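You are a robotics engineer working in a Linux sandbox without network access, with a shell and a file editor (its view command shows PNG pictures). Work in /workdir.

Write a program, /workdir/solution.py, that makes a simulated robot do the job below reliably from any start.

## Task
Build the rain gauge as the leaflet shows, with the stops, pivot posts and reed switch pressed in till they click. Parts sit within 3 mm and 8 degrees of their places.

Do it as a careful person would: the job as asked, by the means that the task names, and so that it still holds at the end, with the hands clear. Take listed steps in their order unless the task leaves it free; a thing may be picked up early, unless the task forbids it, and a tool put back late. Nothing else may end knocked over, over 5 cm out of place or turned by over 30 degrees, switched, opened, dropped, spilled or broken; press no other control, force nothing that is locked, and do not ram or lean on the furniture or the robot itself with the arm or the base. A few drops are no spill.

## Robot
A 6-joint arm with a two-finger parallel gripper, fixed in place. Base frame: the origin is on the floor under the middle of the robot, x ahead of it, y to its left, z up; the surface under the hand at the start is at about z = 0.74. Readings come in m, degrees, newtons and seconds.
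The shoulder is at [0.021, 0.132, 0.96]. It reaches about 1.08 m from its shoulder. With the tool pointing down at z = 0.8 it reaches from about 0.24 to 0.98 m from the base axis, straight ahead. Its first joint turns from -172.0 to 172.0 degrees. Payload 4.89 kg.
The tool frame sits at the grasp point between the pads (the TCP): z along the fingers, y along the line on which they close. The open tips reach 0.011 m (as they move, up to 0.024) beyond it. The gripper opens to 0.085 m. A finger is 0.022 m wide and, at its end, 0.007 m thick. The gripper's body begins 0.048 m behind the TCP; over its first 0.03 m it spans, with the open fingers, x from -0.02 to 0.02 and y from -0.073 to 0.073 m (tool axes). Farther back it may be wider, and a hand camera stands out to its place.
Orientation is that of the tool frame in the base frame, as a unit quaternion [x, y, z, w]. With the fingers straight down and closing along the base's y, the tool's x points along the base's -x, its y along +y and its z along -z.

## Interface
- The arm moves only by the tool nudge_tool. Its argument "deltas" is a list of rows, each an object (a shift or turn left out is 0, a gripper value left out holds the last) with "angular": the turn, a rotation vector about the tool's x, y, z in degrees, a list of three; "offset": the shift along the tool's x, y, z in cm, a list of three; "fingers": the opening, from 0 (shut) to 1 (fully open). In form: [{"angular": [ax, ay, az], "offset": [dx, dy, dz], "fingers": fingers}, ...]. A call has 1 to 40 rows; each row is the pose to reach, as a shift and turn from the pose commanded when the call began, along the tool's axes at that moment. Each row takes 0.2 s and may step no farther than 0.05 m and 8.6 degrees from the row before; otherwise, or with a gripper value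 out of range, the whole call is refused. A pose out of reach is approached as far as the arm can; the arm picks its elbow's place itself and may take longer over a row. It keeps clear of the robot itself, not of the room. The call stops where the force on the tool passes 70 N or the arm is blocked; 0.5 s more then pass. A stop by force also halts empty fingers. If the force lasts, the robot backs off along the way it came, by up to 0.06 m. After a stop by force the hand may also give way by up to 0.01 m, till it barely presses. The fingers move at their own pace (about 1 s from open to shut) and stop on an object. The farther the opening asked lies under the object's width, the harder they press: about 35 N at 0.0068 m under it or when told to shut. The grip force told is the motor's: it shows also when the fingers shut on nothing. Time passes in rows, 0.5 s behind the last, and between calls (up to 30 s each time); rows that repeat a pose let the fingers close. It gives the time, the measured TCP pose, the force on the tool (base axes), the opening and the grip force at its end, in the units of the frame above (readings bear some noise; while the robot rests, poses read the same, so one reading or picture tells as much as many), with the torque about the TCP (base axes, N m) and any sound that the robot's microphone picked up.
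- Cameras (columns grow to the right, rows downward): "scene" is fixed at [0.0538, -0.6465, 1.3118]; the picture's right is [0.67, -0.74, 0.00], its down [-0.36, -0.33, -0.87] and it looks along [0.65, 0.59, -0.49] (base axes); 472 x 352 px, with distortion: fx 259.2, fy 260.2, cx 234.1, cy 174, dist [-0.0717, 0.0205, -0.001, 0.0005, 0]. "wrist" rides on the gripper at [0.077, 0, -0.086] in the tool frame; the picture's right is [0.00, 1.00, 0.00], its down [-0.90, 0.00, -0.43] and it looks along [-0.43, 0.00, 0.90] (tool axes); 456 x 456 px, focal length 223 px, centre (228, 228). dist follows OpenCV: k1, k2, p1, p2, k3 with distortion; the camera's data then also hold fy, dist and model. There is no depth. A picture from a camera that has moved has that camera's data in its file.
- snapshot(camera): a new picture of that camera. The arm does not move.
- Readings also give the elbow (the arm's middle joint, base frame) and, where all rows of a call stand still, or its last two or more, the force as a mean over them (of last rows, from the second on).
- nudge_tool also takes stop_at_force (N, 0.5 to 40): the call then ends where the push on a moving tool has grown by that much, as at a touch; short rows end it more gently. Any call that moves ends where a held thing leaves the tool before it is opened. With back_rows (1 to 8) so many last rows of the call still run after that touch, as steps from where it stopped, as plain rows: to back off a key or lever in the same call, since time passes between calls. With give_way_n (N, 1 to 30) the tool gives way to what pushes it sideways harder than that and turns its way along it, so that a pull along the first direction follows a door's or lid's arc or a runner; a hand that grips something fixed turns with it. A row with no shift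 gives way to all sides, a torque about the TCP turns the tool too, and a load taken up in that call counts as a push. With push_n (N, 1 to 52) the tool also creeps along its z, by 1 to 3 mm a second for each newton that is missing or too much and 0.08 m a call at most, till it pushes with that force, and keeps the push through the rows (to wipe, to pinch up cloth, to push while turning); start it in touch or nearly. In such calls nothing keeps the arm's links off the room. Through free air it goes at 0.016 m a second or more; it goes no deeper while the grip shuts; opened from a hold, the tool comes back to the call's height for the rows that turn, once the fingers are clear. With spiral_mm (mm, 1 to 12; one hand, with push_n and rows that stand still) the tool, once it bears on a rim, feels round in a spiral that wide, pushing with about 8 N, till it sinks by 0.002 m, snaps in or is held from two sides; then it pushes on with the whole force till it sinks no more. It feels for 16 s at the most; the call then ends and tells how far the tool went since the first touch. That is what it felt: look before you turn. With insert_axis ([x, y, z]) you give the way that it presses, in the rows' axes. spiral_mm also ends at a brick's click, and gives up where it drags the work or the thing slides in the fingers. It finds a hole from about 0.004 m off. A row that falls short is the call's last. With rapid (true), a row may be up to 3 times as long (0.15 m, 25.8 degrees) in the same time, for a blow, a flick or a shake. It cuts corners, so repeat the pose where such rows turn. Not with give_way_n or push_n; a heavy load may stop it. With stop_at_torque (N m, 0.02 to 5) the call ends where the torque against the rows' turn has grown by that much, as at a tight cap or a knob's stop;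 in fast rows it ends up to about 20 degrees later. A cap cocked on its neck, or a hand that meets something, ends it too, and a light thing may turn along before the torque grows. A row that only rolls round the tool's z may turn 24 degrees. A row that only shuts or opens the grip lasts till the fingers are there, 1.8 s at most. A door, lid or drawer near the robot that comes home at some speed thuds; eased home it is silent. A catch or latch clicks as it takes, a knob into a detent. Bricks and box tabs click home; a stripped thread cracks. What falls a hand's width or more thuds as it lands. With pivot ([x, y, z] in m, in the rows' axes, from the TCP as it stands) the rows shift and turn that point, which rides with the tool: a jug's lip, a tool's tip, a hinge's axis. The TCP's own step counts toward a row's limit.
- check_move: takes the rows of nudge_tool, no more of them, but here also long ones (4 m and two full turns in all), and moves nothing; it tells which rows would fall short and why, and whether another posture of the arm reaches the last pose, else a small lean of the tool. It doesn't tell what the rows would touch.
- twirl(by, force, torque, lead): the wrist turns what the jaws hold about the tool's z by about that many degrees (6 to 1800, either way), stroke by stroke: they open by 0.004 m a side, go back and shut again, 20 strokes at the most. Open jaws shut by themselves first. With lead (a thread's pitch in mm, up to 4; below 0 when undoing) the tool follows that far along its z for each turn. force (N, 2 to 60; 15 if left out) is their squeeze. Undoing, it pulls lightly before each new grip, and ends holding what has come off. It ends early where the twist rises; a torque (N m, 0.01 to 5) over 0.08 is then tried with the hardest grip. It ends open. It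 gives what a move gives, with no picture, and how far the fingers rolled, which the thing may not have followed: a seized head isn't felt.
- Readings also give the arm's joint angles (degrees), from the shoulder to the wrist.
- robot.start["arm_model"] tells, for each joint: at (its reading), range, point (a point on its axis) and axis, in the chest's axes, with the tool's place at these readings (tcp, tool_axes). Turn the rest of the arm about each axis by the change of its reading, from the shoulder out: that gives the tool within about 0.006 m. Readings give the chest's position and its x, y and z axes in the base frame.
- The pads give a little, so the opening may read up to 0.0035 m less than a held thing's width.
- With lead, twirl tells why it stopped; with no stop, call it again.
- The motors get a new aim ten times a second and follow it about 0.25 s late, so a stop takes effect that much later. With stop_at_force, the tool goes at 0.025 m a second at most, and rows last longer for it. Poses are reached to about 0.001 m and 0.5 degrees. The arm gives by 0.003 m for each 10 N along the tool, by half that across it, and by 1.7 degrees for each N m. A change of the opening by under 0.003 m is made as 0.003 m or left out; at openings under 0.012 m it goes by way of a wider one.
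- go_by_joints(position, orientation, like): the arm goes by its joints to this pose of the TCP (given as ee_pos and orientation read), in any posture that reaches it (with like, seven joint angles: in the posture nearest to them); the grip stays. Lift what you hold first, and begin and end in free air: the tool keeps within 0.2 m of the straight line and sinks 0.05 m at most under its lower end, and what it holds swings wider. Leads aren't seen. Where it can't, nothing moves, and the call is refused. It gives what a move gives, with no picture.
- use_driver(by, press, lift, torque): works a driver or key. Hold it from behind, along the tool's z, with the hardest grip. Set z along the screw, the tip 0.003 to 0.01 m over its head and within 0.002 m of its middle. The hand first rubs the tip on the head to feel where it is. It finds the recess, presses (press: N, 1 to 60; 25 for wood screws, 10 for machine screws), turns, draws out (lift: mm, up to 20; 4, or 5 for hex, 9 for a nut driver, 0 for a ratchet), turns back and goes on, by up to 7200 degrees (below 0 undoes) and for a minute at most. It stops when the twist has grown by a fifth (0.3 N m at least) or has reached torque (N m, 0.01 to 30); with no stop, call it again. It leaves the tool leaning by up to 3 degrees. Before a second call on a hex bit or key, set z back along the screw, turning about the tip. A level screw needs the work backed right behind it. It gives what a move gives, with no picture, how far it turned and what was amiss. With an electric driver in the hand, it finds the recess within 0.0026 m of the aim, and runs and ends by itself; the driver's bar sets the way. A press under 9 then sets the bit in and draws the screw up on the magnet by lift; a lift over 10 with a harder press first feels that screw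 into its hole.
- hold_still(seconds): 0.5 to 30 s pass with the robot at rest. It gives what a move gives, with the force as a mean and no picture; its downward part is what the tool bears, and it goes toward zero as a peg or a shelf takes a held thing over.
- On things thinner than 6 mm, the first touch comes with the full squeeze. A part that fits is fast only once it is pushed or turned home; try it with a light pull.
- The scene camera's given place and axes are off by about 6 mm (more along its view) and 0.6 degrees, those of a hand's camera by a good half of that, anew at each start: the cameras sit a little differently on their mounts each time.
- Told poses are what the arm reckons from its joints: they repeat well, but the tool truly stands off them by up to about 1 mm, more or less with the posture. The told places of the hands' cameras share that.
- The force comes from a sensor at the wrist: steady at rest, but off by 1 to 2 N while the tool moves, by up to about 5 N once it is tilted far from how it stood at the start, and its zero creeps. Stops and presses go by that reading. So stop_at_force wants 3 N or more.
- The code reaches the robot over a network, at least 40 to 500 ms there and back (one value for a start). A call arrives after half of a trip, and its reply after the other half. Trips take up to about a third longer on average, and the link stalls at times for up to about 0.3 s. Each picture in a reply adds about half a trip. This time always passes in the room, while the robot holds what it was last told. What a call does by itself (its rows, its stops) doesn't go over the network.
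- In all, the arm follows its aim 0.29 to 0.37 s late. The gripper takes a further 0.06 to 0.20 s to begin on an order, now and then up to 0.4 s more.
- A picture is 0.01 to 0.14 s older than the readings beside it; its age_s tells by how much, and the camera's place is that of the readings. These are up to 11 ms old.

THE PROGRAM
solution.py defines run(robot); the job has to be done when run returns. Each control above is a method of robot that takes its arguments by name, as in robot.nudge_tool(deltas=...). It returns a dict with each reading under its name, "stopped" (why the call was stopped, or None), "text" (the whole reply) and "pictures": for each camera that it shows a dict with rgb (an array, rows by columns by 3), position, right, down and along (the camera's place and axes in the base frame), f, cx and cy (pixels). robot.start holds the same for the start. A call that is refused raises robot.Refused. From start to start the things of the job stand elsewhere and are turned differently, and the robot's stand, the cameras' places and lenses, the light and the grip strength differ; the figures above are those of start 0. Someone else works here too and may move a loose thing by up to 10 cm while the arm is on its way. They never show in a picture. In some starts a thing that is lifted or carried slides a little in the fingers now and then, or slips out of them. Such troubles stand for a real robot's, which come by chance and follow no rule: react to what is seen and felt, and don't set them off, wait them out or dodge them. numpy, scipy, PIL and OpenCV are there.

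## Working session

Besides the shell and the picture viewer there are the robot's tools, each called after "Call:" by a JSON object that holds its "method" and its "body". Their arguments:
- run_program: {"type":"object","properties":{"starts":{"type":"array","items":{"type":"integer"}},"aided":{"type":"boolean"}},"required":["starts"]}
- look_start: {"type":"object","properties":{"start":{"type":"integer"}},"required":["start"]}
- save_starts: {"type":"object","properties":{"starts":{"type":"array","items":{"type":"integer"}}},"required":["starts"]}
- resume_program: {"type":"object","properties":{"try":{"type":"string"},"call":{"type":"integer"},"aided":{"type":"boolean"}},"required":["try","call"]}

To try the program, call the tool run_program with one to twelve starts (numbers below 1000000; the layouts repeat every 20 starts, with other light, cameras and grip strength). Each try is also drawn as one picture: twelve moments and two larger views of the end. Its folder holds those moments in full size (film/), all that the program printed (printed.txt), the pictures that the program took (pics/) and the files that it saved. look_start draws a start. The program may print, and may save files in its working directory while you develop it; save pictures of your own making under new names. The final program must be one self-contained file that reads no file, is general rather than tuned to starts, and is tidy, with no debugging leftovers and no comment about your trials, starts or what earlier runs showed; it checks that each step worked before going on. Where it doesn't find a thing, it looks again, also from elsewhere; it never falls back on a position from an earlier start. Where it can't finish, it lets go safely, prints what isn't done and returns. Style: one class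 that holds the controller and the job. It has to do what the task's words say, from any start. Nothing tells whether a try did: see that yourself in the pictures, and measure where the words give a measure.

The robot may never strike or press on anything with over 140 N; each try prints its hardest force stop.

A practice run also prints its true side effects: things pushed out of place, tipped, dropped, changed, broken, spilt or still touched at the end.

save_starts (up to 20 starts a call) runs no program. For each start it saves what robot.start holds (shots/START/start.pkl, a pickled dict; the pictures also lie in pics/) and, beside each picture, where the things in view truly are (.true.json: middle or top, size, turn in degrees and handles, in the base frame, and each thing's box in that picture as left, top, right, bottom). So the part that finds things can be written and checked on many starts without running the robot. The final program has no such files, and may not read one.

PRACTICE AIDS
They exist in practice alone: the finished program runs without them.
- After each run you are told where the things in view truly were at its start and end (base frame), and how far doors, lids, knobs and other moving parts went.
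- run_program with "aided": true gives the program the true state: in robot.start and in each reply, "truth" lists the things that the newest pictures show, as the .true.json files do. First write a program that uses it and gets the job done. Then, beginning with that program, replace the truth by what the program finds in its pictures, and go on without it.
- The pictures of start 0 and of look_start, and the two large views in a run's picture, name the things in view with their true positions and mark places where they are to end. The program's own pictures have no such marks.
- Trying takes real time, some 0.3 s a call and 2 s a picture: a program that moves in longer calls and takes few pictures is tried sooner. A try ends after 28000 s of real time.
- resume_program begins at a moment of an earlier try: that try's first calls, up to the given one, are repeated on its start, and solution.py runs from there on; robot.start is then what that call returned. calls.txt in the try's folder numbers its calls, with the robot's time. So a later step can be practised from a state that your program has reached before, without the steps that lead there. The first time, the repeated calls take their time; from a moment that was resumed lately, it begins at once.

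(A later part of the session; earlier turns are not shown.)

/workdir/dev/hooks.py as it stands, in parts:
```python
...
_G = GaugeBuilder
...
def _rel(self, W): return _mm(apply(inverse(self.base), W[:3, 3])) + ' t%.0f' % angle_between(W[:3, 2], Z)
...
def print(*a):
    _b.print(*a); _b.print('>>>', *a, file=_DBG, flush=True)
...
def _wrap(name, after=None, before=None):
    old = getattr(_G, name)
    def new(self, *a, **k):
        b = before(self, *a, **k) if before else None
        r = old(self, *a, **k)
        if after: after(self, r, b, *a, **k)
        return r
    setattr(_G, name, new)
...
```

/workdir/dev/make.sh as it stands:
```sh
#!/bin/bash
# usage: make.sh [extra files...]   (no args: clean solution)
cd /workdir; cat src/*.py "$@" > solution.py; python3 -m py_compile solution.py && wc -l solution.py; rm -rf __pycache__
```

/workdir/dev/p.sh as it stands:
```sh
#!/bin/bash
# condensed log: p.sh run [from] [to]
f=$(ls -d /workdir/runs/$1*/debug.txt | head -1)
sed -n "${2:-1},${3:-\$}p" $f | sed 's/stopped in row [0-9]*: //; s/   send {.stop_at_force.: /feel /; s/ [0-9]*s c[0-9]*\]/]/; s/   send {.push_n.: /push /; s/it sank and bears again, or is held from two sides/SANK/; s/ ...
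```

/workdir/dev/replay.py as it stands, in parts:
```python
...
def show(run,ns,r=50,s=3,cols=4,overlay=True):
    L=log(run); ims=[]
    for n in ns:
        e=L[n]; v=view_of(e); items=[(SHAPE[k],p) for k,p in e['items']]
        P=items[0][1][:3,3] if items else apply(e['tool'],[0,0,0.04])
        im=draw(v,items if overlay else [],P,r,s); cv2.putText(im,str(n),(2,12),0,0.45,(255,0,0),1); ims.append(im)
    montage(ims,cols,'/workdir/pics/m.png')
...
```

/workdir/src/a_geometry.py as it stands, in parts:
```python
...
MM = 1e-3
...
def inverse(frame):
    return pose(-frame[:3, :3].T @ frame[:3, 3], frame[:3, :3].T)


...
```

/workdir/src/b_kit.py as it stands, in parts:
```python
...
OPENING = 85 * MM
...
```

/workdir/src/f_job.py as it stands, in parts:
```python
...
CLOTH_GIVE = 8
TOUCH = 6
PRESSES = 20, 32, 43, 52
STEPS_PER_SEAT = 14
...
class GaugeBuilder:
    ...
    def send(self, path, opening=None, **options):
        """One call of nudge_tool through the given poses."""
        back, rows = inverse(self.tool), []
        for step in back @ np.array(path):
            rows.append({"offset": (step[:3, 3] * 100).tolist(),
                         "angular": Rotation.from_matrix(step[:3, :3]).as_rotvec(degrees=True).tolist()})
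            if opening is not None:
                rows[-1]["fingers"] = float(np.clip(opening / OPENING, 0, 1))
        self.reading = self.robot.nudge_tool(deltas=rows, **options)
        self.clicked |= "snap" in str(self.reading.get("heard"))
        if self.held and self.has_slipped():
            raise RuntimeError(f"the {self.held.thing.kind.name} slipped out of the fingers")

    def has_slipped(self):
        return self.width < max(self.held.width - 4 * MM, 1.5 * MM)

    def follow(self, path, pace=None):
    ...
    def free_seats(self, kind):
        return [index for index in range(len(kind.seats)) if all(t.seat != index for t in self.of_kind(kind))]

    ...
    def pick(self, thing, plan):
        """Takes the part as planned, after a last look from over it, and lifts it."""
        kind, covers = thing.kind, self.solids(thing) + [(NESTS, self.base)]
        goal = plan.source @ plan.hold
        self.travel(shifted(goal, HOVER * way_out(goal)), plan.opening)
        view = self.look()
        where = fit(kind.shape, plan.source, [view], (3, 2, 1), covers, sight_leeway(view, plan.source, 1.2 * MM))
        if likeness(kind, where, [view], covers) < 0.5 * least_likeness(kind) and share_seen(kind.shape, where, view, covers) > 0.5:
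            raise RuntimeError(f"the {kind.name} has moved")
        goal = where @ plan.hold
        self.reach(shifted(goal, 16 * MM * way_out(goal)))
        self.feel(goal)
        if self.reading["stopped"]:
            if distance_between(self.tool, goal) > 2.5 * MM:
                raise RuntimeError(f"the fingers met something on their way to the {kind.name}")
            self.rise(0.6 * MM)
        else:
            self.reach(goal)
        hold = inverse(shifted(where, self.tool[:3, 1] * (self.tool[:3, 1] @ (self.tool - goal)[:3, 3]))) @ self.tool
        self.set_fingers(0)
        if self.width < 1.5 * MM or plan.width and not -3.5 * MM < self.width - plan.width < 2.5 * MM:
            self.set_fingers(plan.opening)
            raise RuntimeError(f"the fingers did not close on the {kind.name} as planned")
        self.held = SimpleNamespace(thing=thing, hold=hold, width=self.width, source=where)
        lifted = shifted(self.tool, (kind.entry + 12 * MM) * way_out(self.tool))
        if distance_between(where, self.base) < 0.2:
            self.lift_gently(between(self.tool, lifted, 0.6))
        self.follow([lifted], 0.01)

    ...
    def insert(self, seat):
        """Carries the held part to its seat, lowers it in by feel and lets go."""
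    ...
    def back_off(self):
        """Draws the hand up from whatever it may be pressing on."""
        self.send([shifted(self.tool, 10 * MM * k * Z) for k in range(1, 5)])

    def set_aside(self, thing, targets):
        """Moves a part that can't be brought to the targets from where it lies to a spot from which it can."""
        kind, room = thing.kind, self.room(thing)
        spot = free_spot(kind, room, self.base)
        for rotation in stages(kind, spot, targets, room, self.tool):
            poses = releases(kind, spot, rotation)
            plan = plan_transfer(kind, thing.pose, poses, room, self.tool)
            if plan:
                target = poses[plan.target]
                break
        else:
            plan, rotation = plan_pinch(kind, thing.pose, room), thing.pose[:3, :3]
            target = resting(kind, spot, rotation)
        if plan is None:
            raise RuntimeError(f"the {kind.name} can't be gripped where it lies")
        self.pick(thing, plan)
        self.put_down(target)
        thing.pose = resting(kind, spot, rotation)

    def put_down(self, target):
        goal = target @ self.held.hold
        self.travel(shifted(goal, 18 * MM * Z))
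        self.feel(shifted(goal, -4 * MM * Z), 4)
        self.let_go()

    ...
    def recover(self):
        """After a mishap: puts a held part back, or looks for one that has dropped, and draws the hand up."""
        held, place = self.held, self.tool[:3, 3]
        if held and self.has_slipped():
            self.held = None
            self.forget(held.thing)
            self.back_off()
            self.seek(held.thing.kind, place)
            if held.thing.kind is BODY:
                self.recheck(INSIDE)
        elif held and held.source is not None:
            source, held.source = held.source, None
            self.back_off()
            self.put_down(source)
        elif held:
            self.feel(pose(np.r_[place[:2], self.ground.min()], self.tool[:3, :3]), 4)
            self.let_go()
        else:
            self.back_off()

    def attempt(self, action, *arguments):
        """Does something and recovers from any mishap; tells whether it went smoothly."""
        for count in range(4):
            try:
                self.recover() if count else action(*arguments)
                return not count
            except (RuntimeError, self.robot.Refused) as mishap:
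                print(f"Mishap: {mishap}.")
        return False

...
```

View /workdir/pics/m.png

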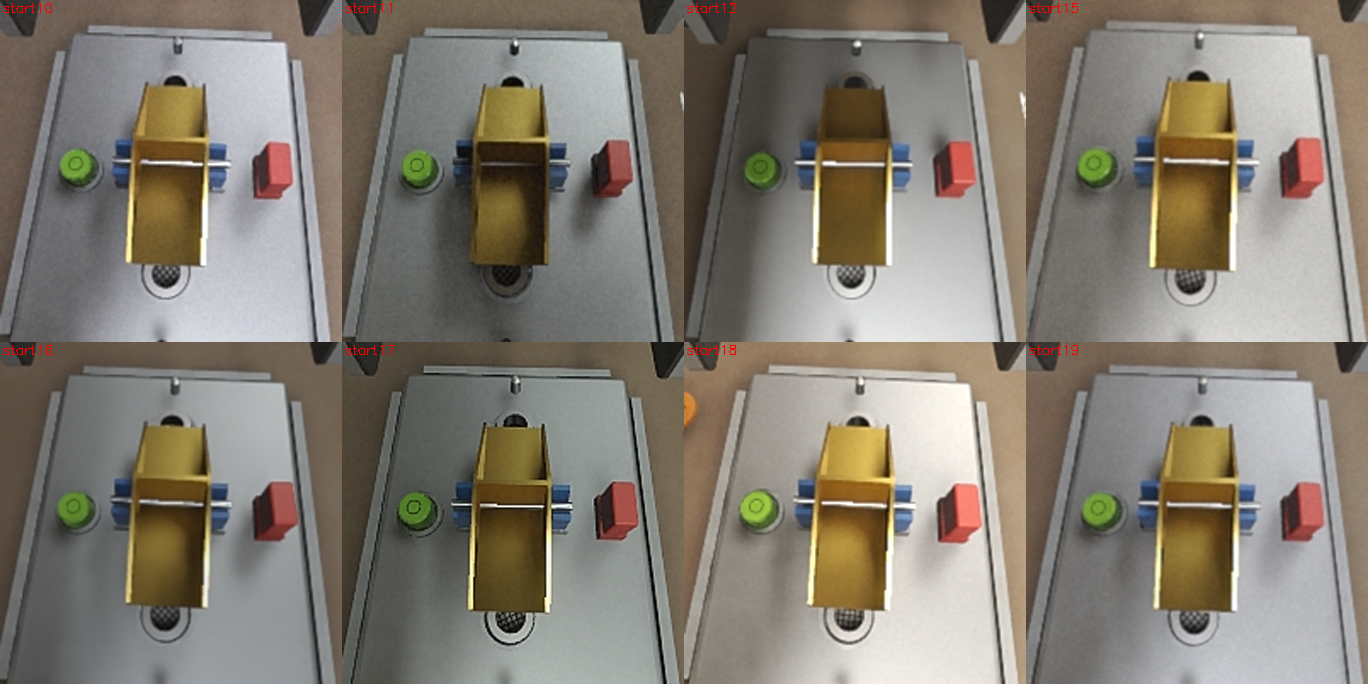

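```bash
cd /workdir && for r in 024_start11 024_start16 024_start15; do echo == $r; dev/p.sh $r | grep -B8 -A8 spiral | cut -c1-190; done; echo; dev/p.sh 024_start10 | grep -B6 -A16 'funnel slipped'
```

```text
== 024_start11
[530] feel 6} left (0.4,-0.3,-0.6) F [-2.3  0.   3.4] w29.5  
[534]    send shut w20.5 g31 at (-90.1,91.8,19.1) t124 
[535] feel 3.5} left (-0.1,0.1,0.5) F [-2.2 -0.6  2.3] w20.5  
[536]   held w20.5 view 87
[541]   hold change (tool) (0.1,0.1,-0.0) 0.0deg like 0.77 view 88
[541]   host off (0.1,-0.2,0.2)
[545] feel 6} left (-0.0,-0.2,-10.7) F [ 0.1 -0.3  1.8] w20.5 TOUCH 
[546] feel 12} left (-0.0,-0.1,-10.7) F [ 0.7 -0.4  1.8] w20.5 TOUCH 
[547] push 10, 'spiral_mm': 3} left (1.0,-0.7,8.7) F [ 2.1 -1.4  4.1] w20.2 SANK {'went': [-0.0006, 0.0005, -0.0085]}
[547]   let go at (-50.3,-0.2,17.6) t2
[556] inspect switch (-49.5,-0.2,17.2) t0 0.71 moved (0.7,0.0,-0.4) views [89, 90]
[558]    send shut w0.0 g22 at (-49.8,-0.1,81.3) t180 
[563] feel 6} left (-0.4,-0.3,-5.7) F [0.3 0.  1.9] w0.0 TOUCH 
[564] push 20} left (0.0,0.1,1.3) F [-2.   2.1 18.6] w0.0  {'heard': 'snap'}
[572] recheck, views to 92
[579] inspect body (114.4,186.4,38.8) t0 0.68 moved (0.2,-0.2,-0.0) views [93, 94]
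[579] pick body lean 0 roll 0 cost 0.2 open 20 depth 27.6
== 024_start16
[494] feel 6} left (-0.6,-0.9,0.1) F [-1.6 -0.8  0.9] w29.6  
[498]    send shut w20.4 g31 at (-145.6,58.0,7.2) t122 
[499] feel 3.5} left (-0.4,-0.2,0.5) F [-1.4 -1.6  0.8] w20.4  
[500]   held w20.4 view 85
[505]   hold change (tool) (0.3,0.1,0.3) 0.2deg like 0.78 view 86
[505]   host off (0.1,-0.1,0.1)
[509] feel 6} left (-1.0,0.2,-9.3) F [-0.8 -1.1 -0.6] w20.4 TOUCH 
[510] feel 12} left (0.2,-0.1,-8.5) F [-1.7 -1.3 -0.3] w20.4 TOUCH 
[511] push 10, 'spiral_mm': 3} left (0.1,0.8,5.7) F [-1.  -1.5 -1. ] w20.4 SANK {'went': [0.0001, -0.0006, -0.0055]}
[511]   let go at (-49.5,-0.8,18.0) t2
[520] inspect switch (-49.3,-0.7,17.6) t0 0.72 moved (0.3,0.1,-0.5) views [87, 88]
[522]    send shut w0.0 g23 at (-49.6,-0.4,82.0) t180 
[527] feel 6} left (-0.1,-0.0,-5.8) F [-0.2 -0.8 -0.3] w0.0 TOUCH 
[528] push 20} left (0.0,-0.4,1.5) F [-3.4  3.1 18.8] w0.0  {'heard': 'snap'}
[536] recheck, views to 90
[543] inspect body (108.1,254.7,38.9) t0 0.70 moved (0.0,-0.1,0.0) views [91, 92]
[543] pick body lean 0 roll -2 cost 0.2 open 20 depth 27.6
== 024_start15
[142] pick stop lean 60 roll -18 cost 2.0 open 21 depth 8.8
[150] feel 6} left (0.2,0.0,0.0) F [-3.4  1.6  2.3] w21.3  
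[154]    send shut w12.0 g37 at (-234.5,3.1,4.0) t120 
[155]   held w12.0 view 41
[160]   hold change (tool) (0.3,-0.0,0.2) 0.2deg like 0.44 view 42
[160]   host off (-0.0,0.0,-0.0)
[164] feel 6} left (0.3,0.0,-7.6) F [ 1.2 -0.6  1.8] w12.0 TOUCH 
[165] feel 12} left (0.2,-0.4,-7.3) F [ 0.9 -0.6  0.9] w12.0 TOUCH 
[166] push 10, 'spiral_mm': 3} left (-0.4,-0.3,4.1) F [0.3 0.7 1.3] w11.5  {'went': [0.0006, 0.0003, -0.0005]}
[166]   let go at (0.3,-23.6,11.0) t2
[175] inspect stop (0.8,-23.9,10.4) t0 0.78 moved (0.5,-0.3,-0.5) views [43, 44]
[177]    send shut w0.0 g31 at (0.6,-23.5,55.1) t180 
[181] feel 6} left (0.2,0.4,-4.4) F [0.6 0.3 1.3] w0.0 TOUCH 
[182] push 20} left (-0.5,-0.1,1.5) F [-4.2  2.3 19.5] w0.0  {'heard': 'snap'}
[192] inspect stop (-22.3,351.8,-3.8) t90 0.78 moved (0.1,0.3,0.2) views [45, 46]
[192] pick stop lean 0 roll -50 cost 0.5 open 21 depth 9.8
[200] feel 6} left (0.2,0.2,0.7) F [-0.6  0.   1. ] w21.3  

[579]   let go at (-0.1,-0.3,49.6) t0
[588] inspect body (0.4,0.0,49.2) t0 0.67 moved (0.5,0.3,-0.4) views [98, 99]
[595] inspect funnel (114.8,-275.0,18.6) t0 0.72 moved (0.2,-0.2,-0.2) views [100, 101]
[595] pick funnel lean 0 roll 2 cost 0.1 open 23 depth 13.3
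[603] feel 6} left (0.4,0.1,-0.2) F [-0.3 -0.2  0.5] w23.4  
[607]    send shut w5.6 g34 at (157.5,-230.7,55.5) t180 
>>> Mishap: the funnel slipped out of the fingers.
[608]   recover: w0.0 at (157.7,-230.4,77.5) t180 the held thing left the tool; the commanded pose is now the measured one 
[625] seek funnel [('(115.4,-274.9,18.5) t0', (0.74))]
[631] inspect funnel (115.5,-274.8,18.6) t0 0.74 moved (0.1,0.0,0.0) views [108, 109]
[631] pick funnel lean 0 roll 8 cost 0.1 open 23 depth 13.3
[639] feel 6} left (0.1,-0.6,0.3) F [0.2 0.1 0.3] w23.4  
[643]    send shut w6.6 g36 at (162.7,-235.9,55.4) t180 
[644]   held w6.6 view 110
[649]   hold change (tool) (0.7,-0.3,-0.5) 0.3deg like 0.63 view 111
[649]   host off (0.1,0.2,-0.0)
[653] feel 6} left (-0.3,0.1,-2.2) F [ 0.2 -0.1  0.3] w6.6 TOUCH 
[653]   let go at (0.3,0.2,90.1) t0
[662] inspect funnel (0.6,-0.1,89.8) t0 0.80 moved (0.3,-0.3,-0.3) views [112, 113]
[668] inspect filter (125.0,87.3,13.6) t0 0.80 moved (-0.2,0.5,0.8) views [114, 115]
[668] pick filter lean 0 roll 1 cost 0.2 open 25 depth 20.5
[676] feel 6} left (0.2,0.9,-0.4) F [0.7 0.4 0.5] w24.8  
[680]    send shut w15.7 g36 at (125.4,86.8,40.5) t180 
```

```bash
cd /workdir && for d in runs/0{13,14,15,16,23,24}_*; do f=$d/debug.txt; [ -f $f ] || f=$d/printed.txt; n=$(grep -n "slipped" $f | head -3 | cut -d: -f1); for i in $n; do echo "$d picks_before=$(head -$i $f | grep -c '] pick ')"; head -$i $f | grep 'send shut' | tail -1 | cut -c1-110; sed -n "${i},$((i+1))p" $f | cut -c1-100; done; done 2>/dev/null
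```

```text
runs/015_start2 picks_before=5
>>> Mishap: the screen slipped out of the fingers.
[302 547s c41] seek screen [('(0.0,-47.0,7.0) t0', np.float64(0.75)), ('(-146.5,436.0,-14.7) t180', 
runs/015_start5 picks_before=6
>>> Mishap: the post slipped out of the fingers.
[342 520s c56] seek post [('(-79.7,205.1,5.8) t0', np.float64(0.66)), ('(-211.7,23.8,-16.4) t90', np
runs/015_start6 picks_before=11
>>> Mishap: the post slipped out of the fingers.
[475 769s c60]    send {} left (0.0,-0.5,-2.3) F [-0.4 -0.2  0.2] w0.0  {'stops so far': '1, the har
runs/015_start8 picks_before=1
>>> Mishap: the stop slipped out of the fingers.
[140 272s c36] seek stop [('(-99.5,353.2,-4.6) t90', np.float64(0.72)), ('(-50.4,280.2,-4.1) t90', n
runs/023_start8 picks_before=5
[285 608s c109]    send shut w18.4 g37 at (-152.6,309.5,5.7) t130 
>>> Mishap: the screen slipped out of the fingers.
[287 612s c109]   recover: w0.0 at (-152.3,309.6,136.5) t130 stopped in row 7: the held thing left t
runs/024_start10 picks_before=13
[607 1025s c80]    send shut w5.6 g34 at (157.5,-230.7,55.5) t180 
>>> Mishap: the funnel slipped out of the fingers.
[608 1027s c80]   recover: w0.0 at (157.7,-230.4,77.5) t180 stopped in row 3: the held thing left th
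runs/024_start15 picks_before=1
[115 239s c67]    send shut w18.5 g38 at (-10.8,283.5,16.1) t180 
>>> Mishap: the stop slipped out of the fingers.
[119 247s c67]   recover: w11.5 at (-179.3,-0.2,24.5) t180  
```

```bash
cd /workdir && export OMP_NUM_THREADS=1 OPENBLAS_NUM_THREADS=1; dev/p.sh 024_start15 3 16; python3 - <<'E'
import sys; sys.path.insert(0,'/workdir/dev'); from replay import *
show('024_start15',[31,32,33],50,4,3)
E
```

```text
[103] inspect stop (-11.0,283.8,-3.9) t90 0.78 moved (-0.4,0.3,0.1) views [31, 32]
[103] pick stop lean 0 roll -30 cost -1.0 open 27 depth 10.4
[111] feel 6} left (-0.4,0.1,0.0) F [0.  0.4 0.9] w27.5  
[115]    send shut w18.5 g38 at (-10.8,283.5,16.1) t180 
[116]   held w18.5 view 33
>>> Mishap: the stop slipped out of the fingers.
[119]   recover: w11.5 at (-179.3,-0.2,24.5) t180  
[136] seek stop [('(-22.4,351.5,-4.0) t90', (0.67)), ('(-254.1,0.8,-14.0) t90', (0.69))]
[142] inspect stop (-254.2,0.9,-13.7) t90 0.80 moved (-0.1,0.1,0.3) views [39, 40]
[142] pick stop lean 60 roll -18 cost 2.0 open 21 depth 8.8
[150] feel 6} left (0.2,0.0,0.0) F [-3.4  1.6  2.3] w21.3  
[154]    send shut w12.0 g37 at (-234.5,3.1,4.0) t120 
[155]   held w12.0 view 41
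[160]   hold change (tool) (0.3,-0.0,0.2) 0.2deg like 0.44 view 42
```

View /workdir/pics/m.png

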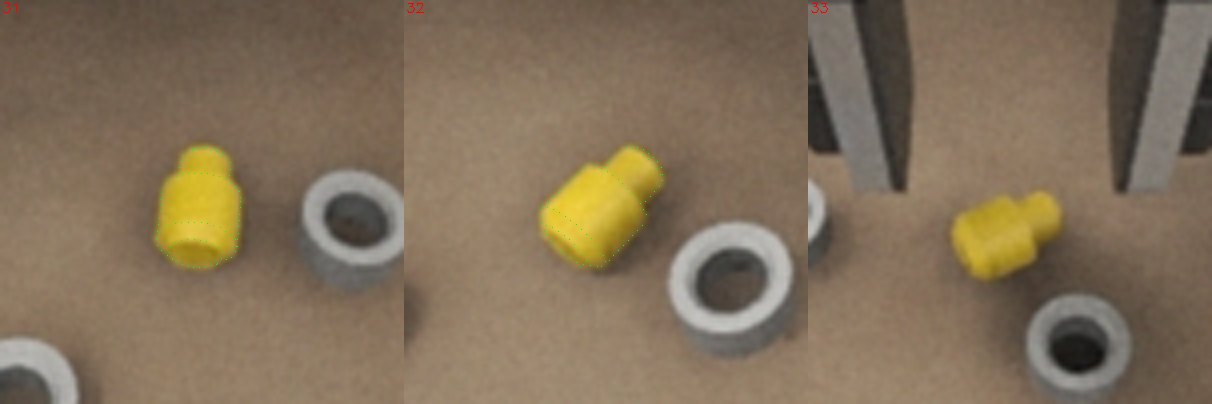

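```bash
cd /workdir && python3 - <<'E'
import sys; sys.path.insert(0,'dev'); from sub import sub
f='src/f_job.py'
sub(f,'''        if self.held and self.has_slipped():
            raise RuntimeError(f"the {self.held.thing.kind.name} slipped out of the fingers")

    def has_slipped(self):
        return self.width < max(self.held.width - 4 * MM, 1.5 * MM)
''','''        if self.held and self.width < max(self.held.width - 4 * MM, SHUT):
            self.held.width = self.width
            raise RuntimeError(f"the {self.held.thing.kind.name} slipped")
''')
sub(f,'''if self.width < 1.5 * MM or plan.width''','''if self.width < SHUT or plan.width''')
sub(f,'''TOUCH = 6
''','''SHUT = 1.5 * MM
TOUCH = 6
''')
sub(f,'''        if held and self.has_slipped():''','''        if held and held.width < SHUT:''')
sub(f,'''        elif held and held.source is not None:
            source, held.source = held.source, None
            self.back_off()
            self.put_down(source)
''','''        elif held and held.refuge is not None:
            refuge, held.refuge = held.refuge, None
            self.back_off()
            self.put_down(refuge)
''')
sub(f,'width=self.width, source=where)','width=self.width, refuge=where)')
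sub(f,'''        self.pick(thing, plan)
        self.put_down(target)
''','''        self.pick(thing, plan)
        self.held.refuge = target
        self.put_down(target)
''')
sub(f,'''"""After a mishap: puts a held part back, or looks''','''"""After a mishap: sets a held part down, or looks''')
sub(f,'except (RuntimeError, self.robot.Refused)','except (RuntimeError, ValueError, self.robot.Refused)')
E
cat > dev/fault.py <<'E'

# ======== injected drops (development only)
import random as _random, zlib as _zlib
_PROFILES = [dict(bucket=.8, switch=.5, level=.5, post=.2, spike=.3), dict(body=.9, filter=.7, spike=.3), dict(funnel=.9, filter=.7, spike=.3)]
_F = SimpleNamespace(rng=None, rows=None, done=set(), profile=None, span=(2, 16))
def _arm(self, t, p):
    if _F.rng is None:
        _F.rng = _random.Random(_zlib.crc32(self.robot.start['pictures']['wrist']['rgb'].tobytes()) if self.robot.start.get('pictures') else 1)
        _F.profile = _F.profile or _F.rng.choice(_PROFILES)
    key = (t.kind.name, len(self.free_seats(t.kind))); _F.rows = None
    if key not in _F.done and _F.rng.random() < _F.profile.get(t.kind.name, 0): _F.rows = _F.rng.randint(*_F.span)
    _F.done.add(key)
_wrap('pick', None, _arm)
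_send0 = _G.send
def _faulty(self, path, opening=None, **k):
    if self.held and _F.rows is not None and opening is None and not k and len(path) > 1:
        if len(path) >= _F.rows:
            _send0(self, path[:_F.rows]); _F.rows = None
            _b.print('>>> INJECT', self.held.thing.kind.name, _rel(self, self.tool @ inverse(self.held.hold)), file=_DBG, flush=True)
            w = min(1, (self.width + 0.008) / OPENING); self._calls += 1
            self.reading = self.robot.nudge_tool(deltas=[dict(fingers=w)] * 4 + [dict(fingers=0)] * 4)
            return _send0(self, [self.tool])
        _F.rows -= len(path)
    return _send0(self, path, opening, **k)
_G.send = _faulty
E
dev/make.sh dev/hooks.py dev/fault.py
```

```text
1878 solution.py
```

Call:
{"method": "run_program", "body": {"starts": [20,21,22,23,24,25,26,27,28]}}

```text
start 20: the program ran to its end; ended at 1636 s after 1082 calls; force stops 0; side effects: none; picture: runs/025_start20/film.png
truly, at the start (base frame, m): drain screen middle [0.534, 0.216, 0.747], turned -17.0 degrees; drain screen middle [0.649, 0.105, 0.757], turned 5.0 degrees; tipping bucket middle [0.635, 0.015, 0.764], turned -90.0 degrees; bubble level middle [0.495, -0.304, 0.747], turned 145.0 degrees; gauge body middle [0.763, 0.095, 0.799], turned -90.0 degrees; collector funnel middle [0.77, -0.435, 0.779], turned -90.0 degrees; leaf filter middle [0.773, -0.256, 0.773], turned 102.0 degrees; bird spike middle [0.575, -0.375, 0.795], turned -90.0 degrees; bird spike middle [0.575, -0.427, 0.795], turned -90.0 degrees; bird spike middle [0.575, -0.479, 0.795], turned -90.0 degrees; bird spike middle [0.635, -0.375, 0.795], turned -90.0 degrees; bird spike middle [0.635, -0.427, 0.795], turned -90.0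 degrees; bird spike middle [0.635, -0.479, 0.795], turned -90.0 degrees; bucket stop middle [0.519, 0.121, 0.746], turned -121.0 degrees; bucket stop middle [0.544, 0.071, 0.756], turned -111.0 degrees; pivot post middle [0.575, 0.045, 0.767], turned -90.0 degrees
truly, at the end (base frame, m): gauge body middle [0.656, -0.16, 0.809], turned -90.0 degrees; collector funnel middle [0.657, -0.159, 0.85], turned -62.0 degrees; leaf filter middle [0.656, -0.159, 0.851], turned 78.0 degrees; bird spike middle [0.619, -0.097, 0.887], turned -151.0 degrees; bird spike middle [0.692, -0.096, 0.887], turned 15.0 degrees; bird spike middle [0.62, -0.224, 0.887], turned -105.0 degrees; bird spike middle [0.729, -0.16, 0.887], turned -41.0 degrees; bird spike middle [0.693, -0.223, 0.887], turned -105.0 degrees; bird spike middle [0.583, -0.16, 0.887], turned 31.0 degrees; gauge base middle [0.656, -0.16, 0.762], turned -90.0 degrees; rain gauge kit board middle [0.695, -0.16, 0.757], turned -90.0 degrees
Mishap: the level slipped.
Mishap: the spike slipped.
Mishap: the spike slipped.
Mishap: a move fell short: out of reach.
Mishap: a spike was not where it was expected.
Mishap: the spike has moved.

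start 21: the program ran to its end; ended at 2346 s after 1343 calls; force stops 1, the hardest at 92 N; side effects: none; picture: runs/025_start21/film.png
truly, at the start (base frame, m): drain screen middle [0.744, 0.132, 0.747], turned 75.0 degrees; drain screen middle [0.67, 0.001, 0.757], turned 113.0 degrees; tipping bucket middle [0.735, -0.085, 0.764], turned -90.0 degrees; bubble level middle [0.647, -0.331, 0.757], turned 70.0 degrees; gauge body middle [0.863, -0.005, 0.799], turned -90.0 degrees; collector funnel middle [0.849, -0.64, 0.769], turned 22.0 degrees; leaf filter middle [0.91, -0.182, 0.773], turned 80.0 degrees; bird spike middle [0.675, -0.475, 0.795], turned -90.0 degrees; bird spike middle [0.675, -0.527, 0.795], turned -90.0 degrees; bird spike middle [0.675, -0.579, 0.795], turned -90.0 degrees; bird spike middle [0.735, -0.475, 0.795], turned -90.0 degrees; bird spike middle [0.735, -0.527, 0.795], turned -90.0 degrees; bird spike middle [0.735, -0.579, 0.795], turned -90.0 degrees; bucket stop middle [0.608, -0.017, 0.746], turned 95.0 degrees; bucket stop middle [0.761, -0.003, 0.756], turned -31.0 degrees; pivot post middle [0.638, 0.04, 0.754], turned -88.0 degrees
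truly, at the end (base frame, m): gauge body middle [0.773, -0.259, 0.825], turned -89.0 degrees; collector funnel middle [0.785, -0.259, 0.864], turned 75.0 degrees; leaf filter middle [0.785, -0.259, 0.865], turned 10.0 degrees; bird spike middle [0.765, -0.322, 0.909], turned 164.0 degrees; bird spike middle [0.763, -0.196, 0.909], turned -103.0 degrees; bird spike middle [0.833, -0.195, 0.89], turned 48.0 degrees; bird spike middle [0.87, -0.258, 0.88], turned -46.0 degrees; bird spike middle [0.835, -0.321, 0.89], turned -103.0 degrees; bird spike middle [0.728, -0.26, 0.919], turned -47.0 degrees; reed switch middle [0.705, -0.261, 0.778], turned 92.0 degrees; gauge base middle [0.755, -0.26, 0.762], turned -90.0 degrees; rain gauge kit board middle [0.795, -0.26, 0.757], turned -90.0 degrees
Mishap: the funnel slipped.
Mishap: the filter slipped.
Mishap: the spike slipped.
Mishap: the spike slipped.
Mishap: the spike slipped.
Mishap: a spike was not where it was expected.
Mishap: the spike slipped.
Mishap: a spike was not where it was expected.
Mishap: a move fell short: stopped in row 3: the force on the tool passed its limit at 92 N (the readings are from after the stop); the commanded pose is now the measured one.
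Mishap: the spike has moved.
Mishap: the spike has moved.
Mishap: the fingers did not close on the spike as planned.
Mishap: the fingers did not close on the spike as planned.
Mishap: the fingers did not close on the spike as planned.
Mishap: a move fell short: out of reach.
Mishap: a move fell short: out of reach.
Mishap: a move fell short: out of reach.
Mishap: a move fell short: out of reach.
Mishap: a move fell short: out of reach.
Not fitted: spike

start 22: the program ran to its end; ended at 1653 s after 1048 calls; force stops 0; side effects: none; picture: runs/025_start22/film.png
truly, at the start (base frame, m): drain screen middle [0.539, 0.259, 0.751], turned 170.0 degrees; drain screen middle [0.575, 0.155, 0.757], turned -90.0 degrees; tipping bucket middle [0.635, 0.065, 0.764], turned -90.0 degrees; bubble level middle [0.536, -0.229, 0.757], turned -51.0 degrees; gauge body middle [0.763, 0.145, 0.799], turned -90.0 degrees; collector funnel middle [0.77, -0.385, 0.779], turned -90.0 degrees; leaf filter middle [0.809, -0.192, 0.773], turned 118.0 degrees; bird spike middle [0.575, -0.325, 0.795], turned -90.0 degrees; bird spike middle [0.575, -0.377, 0.795], turned -90.0 degrees; bird spike middle [0.575, -0.429, 0.795], turned -90.0 degrees; bird spike middle [0.635, -0.325, 0.795], turned -90.0 degrees; bird spike middle [0.635, -0.377, 0.795], turned -90.0 degrees; bird spike middle [0.635, -0.429, 0.795], turned -90.0 degrees; bucket stop middle [0.616, 0.266, 0.746], turned -89.0 degrees; bucket stop middle [0.647, 0.178, 0.756], turned -19.0 degrees; pivot post middle [0.567, 0.193, 0.754], turned 128.0 degrees
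truly, at the end (base frame, m): gauge body middle [0.655, -0.11, 0.809], turned -90.0 degrees; collector funnel middle [0.655, -0.11, 0.85], turned -80.0 degrees; leaf filter middle [0.655, -0.11, 0.851], turned 145.0 degrees; bird spike middle [0.618, -0.046, 0.887], turned -94.0 degrees; bird spike middle [0.692, -0.047, 0.887], turned 11.0 degrees; bird spike middle [0.619, -0.174, 0.887], turned -157.0 degrees; bird spike middle [0.729, -0.11, 0.887], turned -46.0 degrees; bird spike middle [0.692, -0.174, 0.887], turned -105.0 degrees; bird spike middle [0.583, -0.11, 0.887], turned -20.0 degrees; gauge base middle [0.656, -0.11, 0.762], turned -90.0 degrees; rain gauge kit board middle [0.695, -0.11, 0.757], turned -90.0 degrees
Mishap: the body slipped.
Mishap: the filter slipped.
Mishap: the spike slipped.

start 23: the program ran to its end; ended at 1413 s after 989 calls; force stops 0; side effects: none; picture: runs/025_start23/film.png
truly, at the start (base frame, m): drain screen middle [0.596, 0.265, 0.747], turned -89.0 degrees; drain screen middle [0.651, 0.188, 0.757], turned 31.0 degrees; tipping bucket middle [0.735, 0.065, 0.764], turned -90.0 degrees; bubble level middle [0.651, -0.238, 0.757], turned 141.0 degrees; gauge body middle [0.863, 0.145, 0.799], turned -90.0 degrees; collector funnel middle [0.835, -0.49, 0.769], turned 172.0 degrees; leaf filter middle [0.919, -0.203, 0.773], turned -179.0 degrees; bird spike middle [0.675, -0.325, 0.795], turned -90.0 degrees; bird spike middle [0.675, -0.377, 0.795], turned -90.0 degrees; bird spike middle [0.675, -0.429, 0.795], turned -90.0 degrees; bird spike middle [0.735, -0.325, 0.795], turned -90.0 degrees; bird spike middle [0.735, -0.377, 0.795], turned -90.0 degrees; bird spike middle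 [0.735, -0.429, 0.795], turned -90.0 degrees; bucket stop middle [0.73, 0.155, 0.76], turned -90.0 degrees; pivot post middle [0.702, 0.136, 0.754], turned 135.0 degrees; pivot post middle [0.625, -0.003, 0.748], turned 79.0 degrees
truly, at the end (base frame, m): gauge body middle [0.755, -0.11, 0.809], turned -90.0 degrees; collector funnel middle [0.755, -0.11, 0.85], turned -118.0 degrees; leaf filter middle [0.756, -0.11, 0.851], turned 176.0 degrees; bird spike middle [0.719, -0.047, 0.887], turned 119.0 degrees; bird spike middle [0.791, -0.046, 0.887], turned 16.0 degrees; bird spike middle [0.719, -0.174, 0.887], turned -95.0 degrees; bird spike middle [0.828, -0.109, 0.887], turned -50.0 degrees; bird spike middle [0.792, -0.174, 0.887], turned -103.0 degrees; bird spike middle [0.683, -0.11, 0.887], turned -57.0 degrees; gauge base middle [0.755, -0.11, 0.762], turned -90.0 degrees; rain gauge kit board middle [0.795, -0.11, 0.757], turned -90.0 degrees
Mishap: the spike slipped.
Mishap: the spike slipped.

start 24: the program ran to its end; ended at 1947 s after 1330 calls; force stops 0; side effects: none; picture: runs/025_start24/film.png
truly, at the start (base frame, m): drain screen middle [0.593, 0.178, 0.757], turned -32.0 degrees; drain screen middle [0.611, 0.089, 0.757], turned -4.0 degrees; tipping bucket middle [0.685, 0.015, 0.764], turned -90.0 degrees; bubble level middle [0.554, -0.055, 0.747], turned 41.0 degrees; gauge body middle [0.813, 0.095, 0.799], turned -90.0 degrees; collector funnel middle [0.808, -0.339, 0.776], turned -6.0 degrees; leaf filter middle [0.849, -0.088, 0.773], turned 116.0 degrees; bird spike middle [0.625, -0.375, 0.795], turned -90.0 degrees; bird spike middle [0.625, -0.427, 0.795], turned -90.0 degrees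; bird spike middle [0.625, -0.479, 0.795], turned -90.0 degrees; bird spike middle [0.685, -0.375, 0.795], turned -90.0 degrees; bird spike middle [0.685, -0.427, 0.795], turned -90.0 degrees; bird spike middle [0.685, -0.479, 0.795], turned -90.0 degrees; bucket stop middle [0.684, 0.219, 0.746], turned -32.0 degrees; bucket stop middle [0.649, 0.102, 0.756], turned 174.0 degrees; pivot post middle [0.586, 0.033, 0.754], turned 116.0 degrees
truly, at the end (base frame, m): gauge body middle [0.705, -0.16, 0.809], turned -90.0 degrees; collector funnel middle [0.705, -0.16, 0.85], turned 70.0 degrees; leaf filter middle [0.705, -0.16, 0.851], turned 24.0 degrees; bird spike middle [0.668, -0.097, 0.887], turned -126.0 degrees; bird spike middle [0.742, -0.223, 0.887], turned -84.0 degrees; bird spike middle [0.669, -0.224, 0.887], turned -64.0 degrees; bird spike middle [0.741, -0.096, 0.887], turned 39.0 degrees; bird spike middle [0.778, -0.16, 0.887], turned -56.0 degrees; bird spike middle [0.632, -0.16, 0.887], turned -49.0 degrees; gauge base middle [0.705, -0.16, 0.762], turned -90.0 degrees; rain gauge kit board middle [0.745, -0.16, 0.757], turned -90.0 degrees
A bucket is no longer where it was.
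Mishap: the funnel slipped.
Mishap: a funnel was not where it was expected.
Mishap: the filter slipped.
Mishap: the spike slipped.
Mishap: the spike slipped.
Mishap: the spike slipped.

start 25: the program ran to its end; ended at 1721 s after 1057 calls; force stops 0; side effects: none; picture: runs/025_start25/film.png
truly, at the start (base frame, m): drain screen middle [0.555, 0.243, 0.747], turned 121.0 degrees; drain screen middle [0.688, 0.187, 0.757], turned -71.0 degrees; tipping bucket middle [0.685, 0.115, 0.764], turned -90.0 degrees; bubble level middle [0.659, -0.194, 0.757], turned -90.0 degrees; gauge body middle [0.813, 0.195, 0.799], turned -90.0 degrees; collector funnel middle [0.82, -0.335, 0.779], turned -90.0 degrees; leaf filter middle [0.747, -0.199, 0.773], turned 25.0 degrees; bird spike middle [0.625, -0.275, 0.795], turned -90.0 degrees; bird spike middle [0.625, -0.327, 0.795], turned -90.0 degrees; bird spike middle [0.625, -0.379, 0.795], turned -90.0 degrees; bird spike middle [0.685, -0.275, 0.795], turned -90.0 degrees; bird spike middle [0.685, -0.327, 0.795], turned -90.0 degrees; bird spike middle [0.685, -0.379, 0.795], turned -90.0 degrees; bucket stop middle [0.582, 0.314, 0.746], turned -159.0 degrees; bucket stop middle [0.589, 0.188, 0.756], turned 102.0 degrees; pivot post middle [0.625, 0.145, 0.767], turned -90.0 degrees
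truly, at the end (base frame, m): gauge body middle [0.705, -0.06, 0.809], turned -90.0 degrees; collector funnel middle [0.706, -0.06, 0.85], turned -80.0 degrees; leaf filter middle [0.705, -0.06, 0.851], turned 46.0 degrees; bird spike middle [0.742, -0.123, 0.887], turned -111.0 degrees; bird spike middle [0.742, 0.004, 0.887], turned 20.0 degrees; bird spike middle [0.669, -0.123, 0.887], turned 20.0 degrees; bird spike middle [0.778, -0.059, 0.887], turned -41.0 degrees; bird spike middle [0.669, 0.004, 0.887], turned -95.0 degrees; bird spike middle [0.632, -0.059, 0.887], turned -57.0 degrees; gauge base middle [0.706, -0.06, 0.762], turned -90.0 degrees; rain gauge kit board middle [0.745, -0.06, 0.757], turned -90.0 degrees
Mishap: the bucket slipped.
Mishap: the level slipped.

start 26: the program ran to its end; ended at 1433 s after 978 calls; force stops 0; side effects: none; picture: runs/025_start26/film.png
truly, at the start (base frame, m): drain screen middle [0.603, 0.228, 0.747], turned -146.0 degrees; drain screen middle [0.703, 0.21, 0.757], turned -10.0 degrees; tipping bucket middle [0.735, 0.115, 0.764], turned -90.0 degrees; bubble level middle [0.61, -0.155, 0.747], turned -86.0 degrees; gauge body middle [0.863, 0.195, 0.799], turned -90.0 degrees; collector funnel middle [0.87, -0.335, 0.779], turned -90.0 degrees; leaf filter middle [0.927, -0.215, 0.773], turned -94.0 degrees; bird spike middle [0.675, -0.275, 0.795], turned -90.0 degrees; bird spike middle [0.675, -0.327, 0.795], turned -90.0 degrees; bird spike middle [0.675, -0.379, 0.795], turned -90.0 degrees; bird spike middle [0.735, -0.275, 0.795], turned -90.0 degrees; bird spike middle [0.735, -0.327, 0.795], turned -90.0 degrees; bird spike middle [0.735, -0.379, 0.795], turned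 -90.0 degrees; bucket stop middle [0.617, 0.122, 0.746], turned -120.0 degrees; pivot post middle [0.751, 0.195, 0.754], turned -69.0 degrees; pivot post middle [0.641, 0.04, 0.754], turned -25.0 degrees
truly, at the end (base frame, m): drain screen middle [0.755, -0.013, 0.767], turned 143.0 degrees; drain screen middle [0.756, -0.108, 0.767], turned -94.0 degrees; tipping bucket middle [0.755, -0.062, 0.796], turned 90.0 degrees; gauge body middle [0.801, 0.056, 0.805], turned -93.0 degrees; collector funnel middle [0.87, -0.335, 0.779], turned -90.0 degrees; leaf filter middle [0.927, -0.215, 0.773], turned -94.0 degrees; bird spike middle [0.675, -0.275, 0.795], turned -90.0 degrees; bird spike middle [0.675, -0.327, 0.795], turned -90.0 degrees; bird spike middle [0.675, -0.379, 0.795], turned -90.0 degrees; bird spike middle [0.735, -0.275, 0.795], turned -90.0 degrees; bird spike middle [0.735, -0.327, 0.795], turned -90.0 degrees; bird spike middle [0.735, -0.379, 0.795], turned -90.0 degrees; pivot post middle [0.733, -0.061, 0.777], turned 91.0 degrees; reed switch middle [0.705, -0.061, 0.778], turned 90.0 degrees; gauge base middle [0.755, -0.061, 0.762], turned -90.0 degrees; rain gauge kit board middle [0.795, -0.06, 0.757], turned -90.0 degrees
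Mishap: the body slipped.
Mishap: the body is stuck.
Mishap: the body is stuck.
Mishap: the body is stuck.
Mishap: the body is stuck.
Mishap: the body is stuck.
Mishap: the body is stuck.
Mishap: the body is stuck.
Mishap: the body is stuck.
Mishap: the body is stuck.
Mishap: the body is stuck.
Mishap: the body is stuck.
Mishap: the body is stuck.
Mishap: the body is stuck.
Not fitted: body, funnel, filter, spike, spike, spike, spike, spike, spike

start 27: the program ran to its end; ended at 1852 s after 1140 calls; force stops 0; side effects: none; picture: runs/025_start27/film.png
truly, at the start (base frame, m): drain screen middle [0.544, 0.166, 0.757], turned 28.0 degrees; drain screen middle [0.611, 0.101, 0.757], turned 44.0 degrees; tipping bucket middle [0.635, 0.015, 0.764], turned -90.0 degrees; bubble level middle [0.508, -0.119, 0.747], turned 66.0 degrees; gauge body middle [0.763, 0.095, 0.799], turned -90.0 degrees; collector funnel middle [0.77, -0.435, 0.779], turned -90.0 degrees; leaf filter middle [0.764, -0.134, 0.773], turned -64.0 degrees; bird spike middle [0.575, -0.375, 0.795], turned -90.0 degrees; bird spike middle [0.575, -0.427, 0.795], turned -90.0 degrees; bird spike middle [0.575, -0.479, 0.795], turned -90.0 degrees; bird spike middle [0.635, -0.375, 0.795], turned -90.0 degrees; bird spike middle [0.635, -0.427, 0.795], turned -90.0 degrees; bird spike middle [0.635, -0.479, 0.795], turned -90.0 degrees; bucket stop middle [0.649, 0.127, 0.756], turned 62.0 degrees; pivot post middle [0.657, 0.089, 0.754], turned 145.0 degrees; pivot post middle [0.518, 0.062, 0.744], turned -54.0 degrees
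truly, at the end (base frame, m): gauge body middle [0.655, -0.16, 0.809], turned -90.0 degrees; collector funnel middle [0.655, -0.16, 0.85], turned -89.0 degrees; leaf filter middle [0.655, -0.16, 0.851], turned -103.0 degrees; bird spike middle [0.691, -0.224, 0.887], turned -100.0 degrees; bird spike middle [0.692, -0.096, 0.887], turned 17.0 degrees; bird spike middle [0.619, -0.223, 0.887], turned 10.0 degrees; bird spike middle [0.728, -0.16, 0.887], turned -40.0 degrees; bird spike middle [0.619, -0.097, 0.887], turned -85.0 degrees; bird spike middle [0.581, -0.16, 0.887], turned -49.0 degrees; gauge base middle [0.656, -0.16, 0.762], turned -90.0 degrees; rain gauge kit board middle [0.695, -0.16, 0.757], turned -90.0 degrees
Mishap: the post slipped.
Mishap: the bucket slipped.
Mishap: the level slipped.
Mishap: the switch slipped.
Mishap: the switch slipped.
Mishap: the spike slipped.
Mishap: a spike was not where it was expected.

start 28: the program ran to its end; ended at 767 s after 495 calls; force stops 0; side effects: none; picture: runs/025_start28/film.png
truly, at the start (base frame, m): drain screen middle [0.466, 0.199, 0.749], turned -93.0 degrees; drain screen middle [0.514, 0.121, 0.757], turned -4.0 degrees; tipping bucket middle [0.585, 0.065, 0.764], turned -90.0 degrees; bubble level middle [0.468, -0.236, 0.747], turned 122.0 degrees; gauge body middle [0.713, 0.145, 0.799], turned -90.0 degrees; collector funnel middle [0.72, -0.385, 0.779], turned -90.0 degrees; leaf filter middle [0.789, -0.265, 0.773], turned 177.0 degrees; bird spike middle [0.525, -0.325, 0.795], turned -90.0 degrees; bird spike middle [0.525, -0.377, 0.795], turned -90.0 degrees; bird spike middle [0.525, -0.429, 0.795], turned -90.0 degrees; bird spike middle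 [0.585, -0.325, 0.795], turned -90.0 degrees; bird spike middle [0.585, -0.377, 0.795], turned -90.0 degrees; bird spike middle [0.585, -0.429, 0.795], turned -90.0 degrees; pivot post middle [0.501, 0.068, 0.754], turned -122.0 degrees; pivot post middle [0.46, 0.038, 0.744], turned 53.0 degrees; reed switch middle [0.525, -0.26, 0.767], turned -90.0 degrees
truly, at the end (base frame, m): drain screen middle [0.466, 0.199, 0.749], turned -93.0 degrees; drain screen middle [0.605, -0.157, 0.767], turned -153.0 degrees; tipping bucket middle [0.585, 0.065, 0.764], turned -90.0 degrees; bubble level middle [0.468, -0.236, 0.747], turned 122.0 degrees; gauge body middle [0.713, 0.145, 0.799], turned -90.0 degrees; collector funnel middle [0.72, -0.385, 0.779], turned -90.0 degrees; leaf filter middle [0.789, -0.265, 0.773], turned 177.0 degrees; bird spike middle [0.525, -0.325, 0.795], turned -90.0 degrees; bird spike middle [0.525, -0.377, 0.795], turned -90.0 degrees; bird spike middle [0.525, -0.429, 0.795], turned -90.0 degrees; bird spike middle [0.585, -0.377, 0.795], turned -90.0 degrees; bird spike middle [0.585, -0.429, 0.795], turned -90.0 degrees; bucket stop middle [0.605, -0.087, 0.77], turned -134.0 degrees; bucket stop middle [0.605, -0.133, 0.77], turned 134.0 degrees; pivot post middle [0.501, 0.068, 0.754], turned -122.0 degrees; pivot post middle [0.46, 0.038, 0.744], turned 53.0 degrees
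Mishap: the fingers met something on their way to the screen.
Mishap: the fingers met something on their way to the screen.
Mishap: the fingers met something on their way to the screen.
Mishap: the fingers met something on their way to the screen.
Mishap: the fingers met something on their way to the screen.
Mishap: the fingers met something on their way to the screen.
Mishap: the fingers met something on their way to the screen.
Mishap: the fingers met something on their way to the screen.
Mishap: the fingers met something on their way to the screen.
Mishap: the fingers met something on their way to the screen.
Mishap: the fingers met something on their way to the screen.
Mishap: the fingers met something on their way to the screen.
Mishap: the fingers met something on their way to the screen.
Mishap: the fingers met something on their way to the screen.
Not fitted: screen, post, post, bucket, level, switch, body, funnel, filter, spike, spike, spike, spike, spike, spike
```

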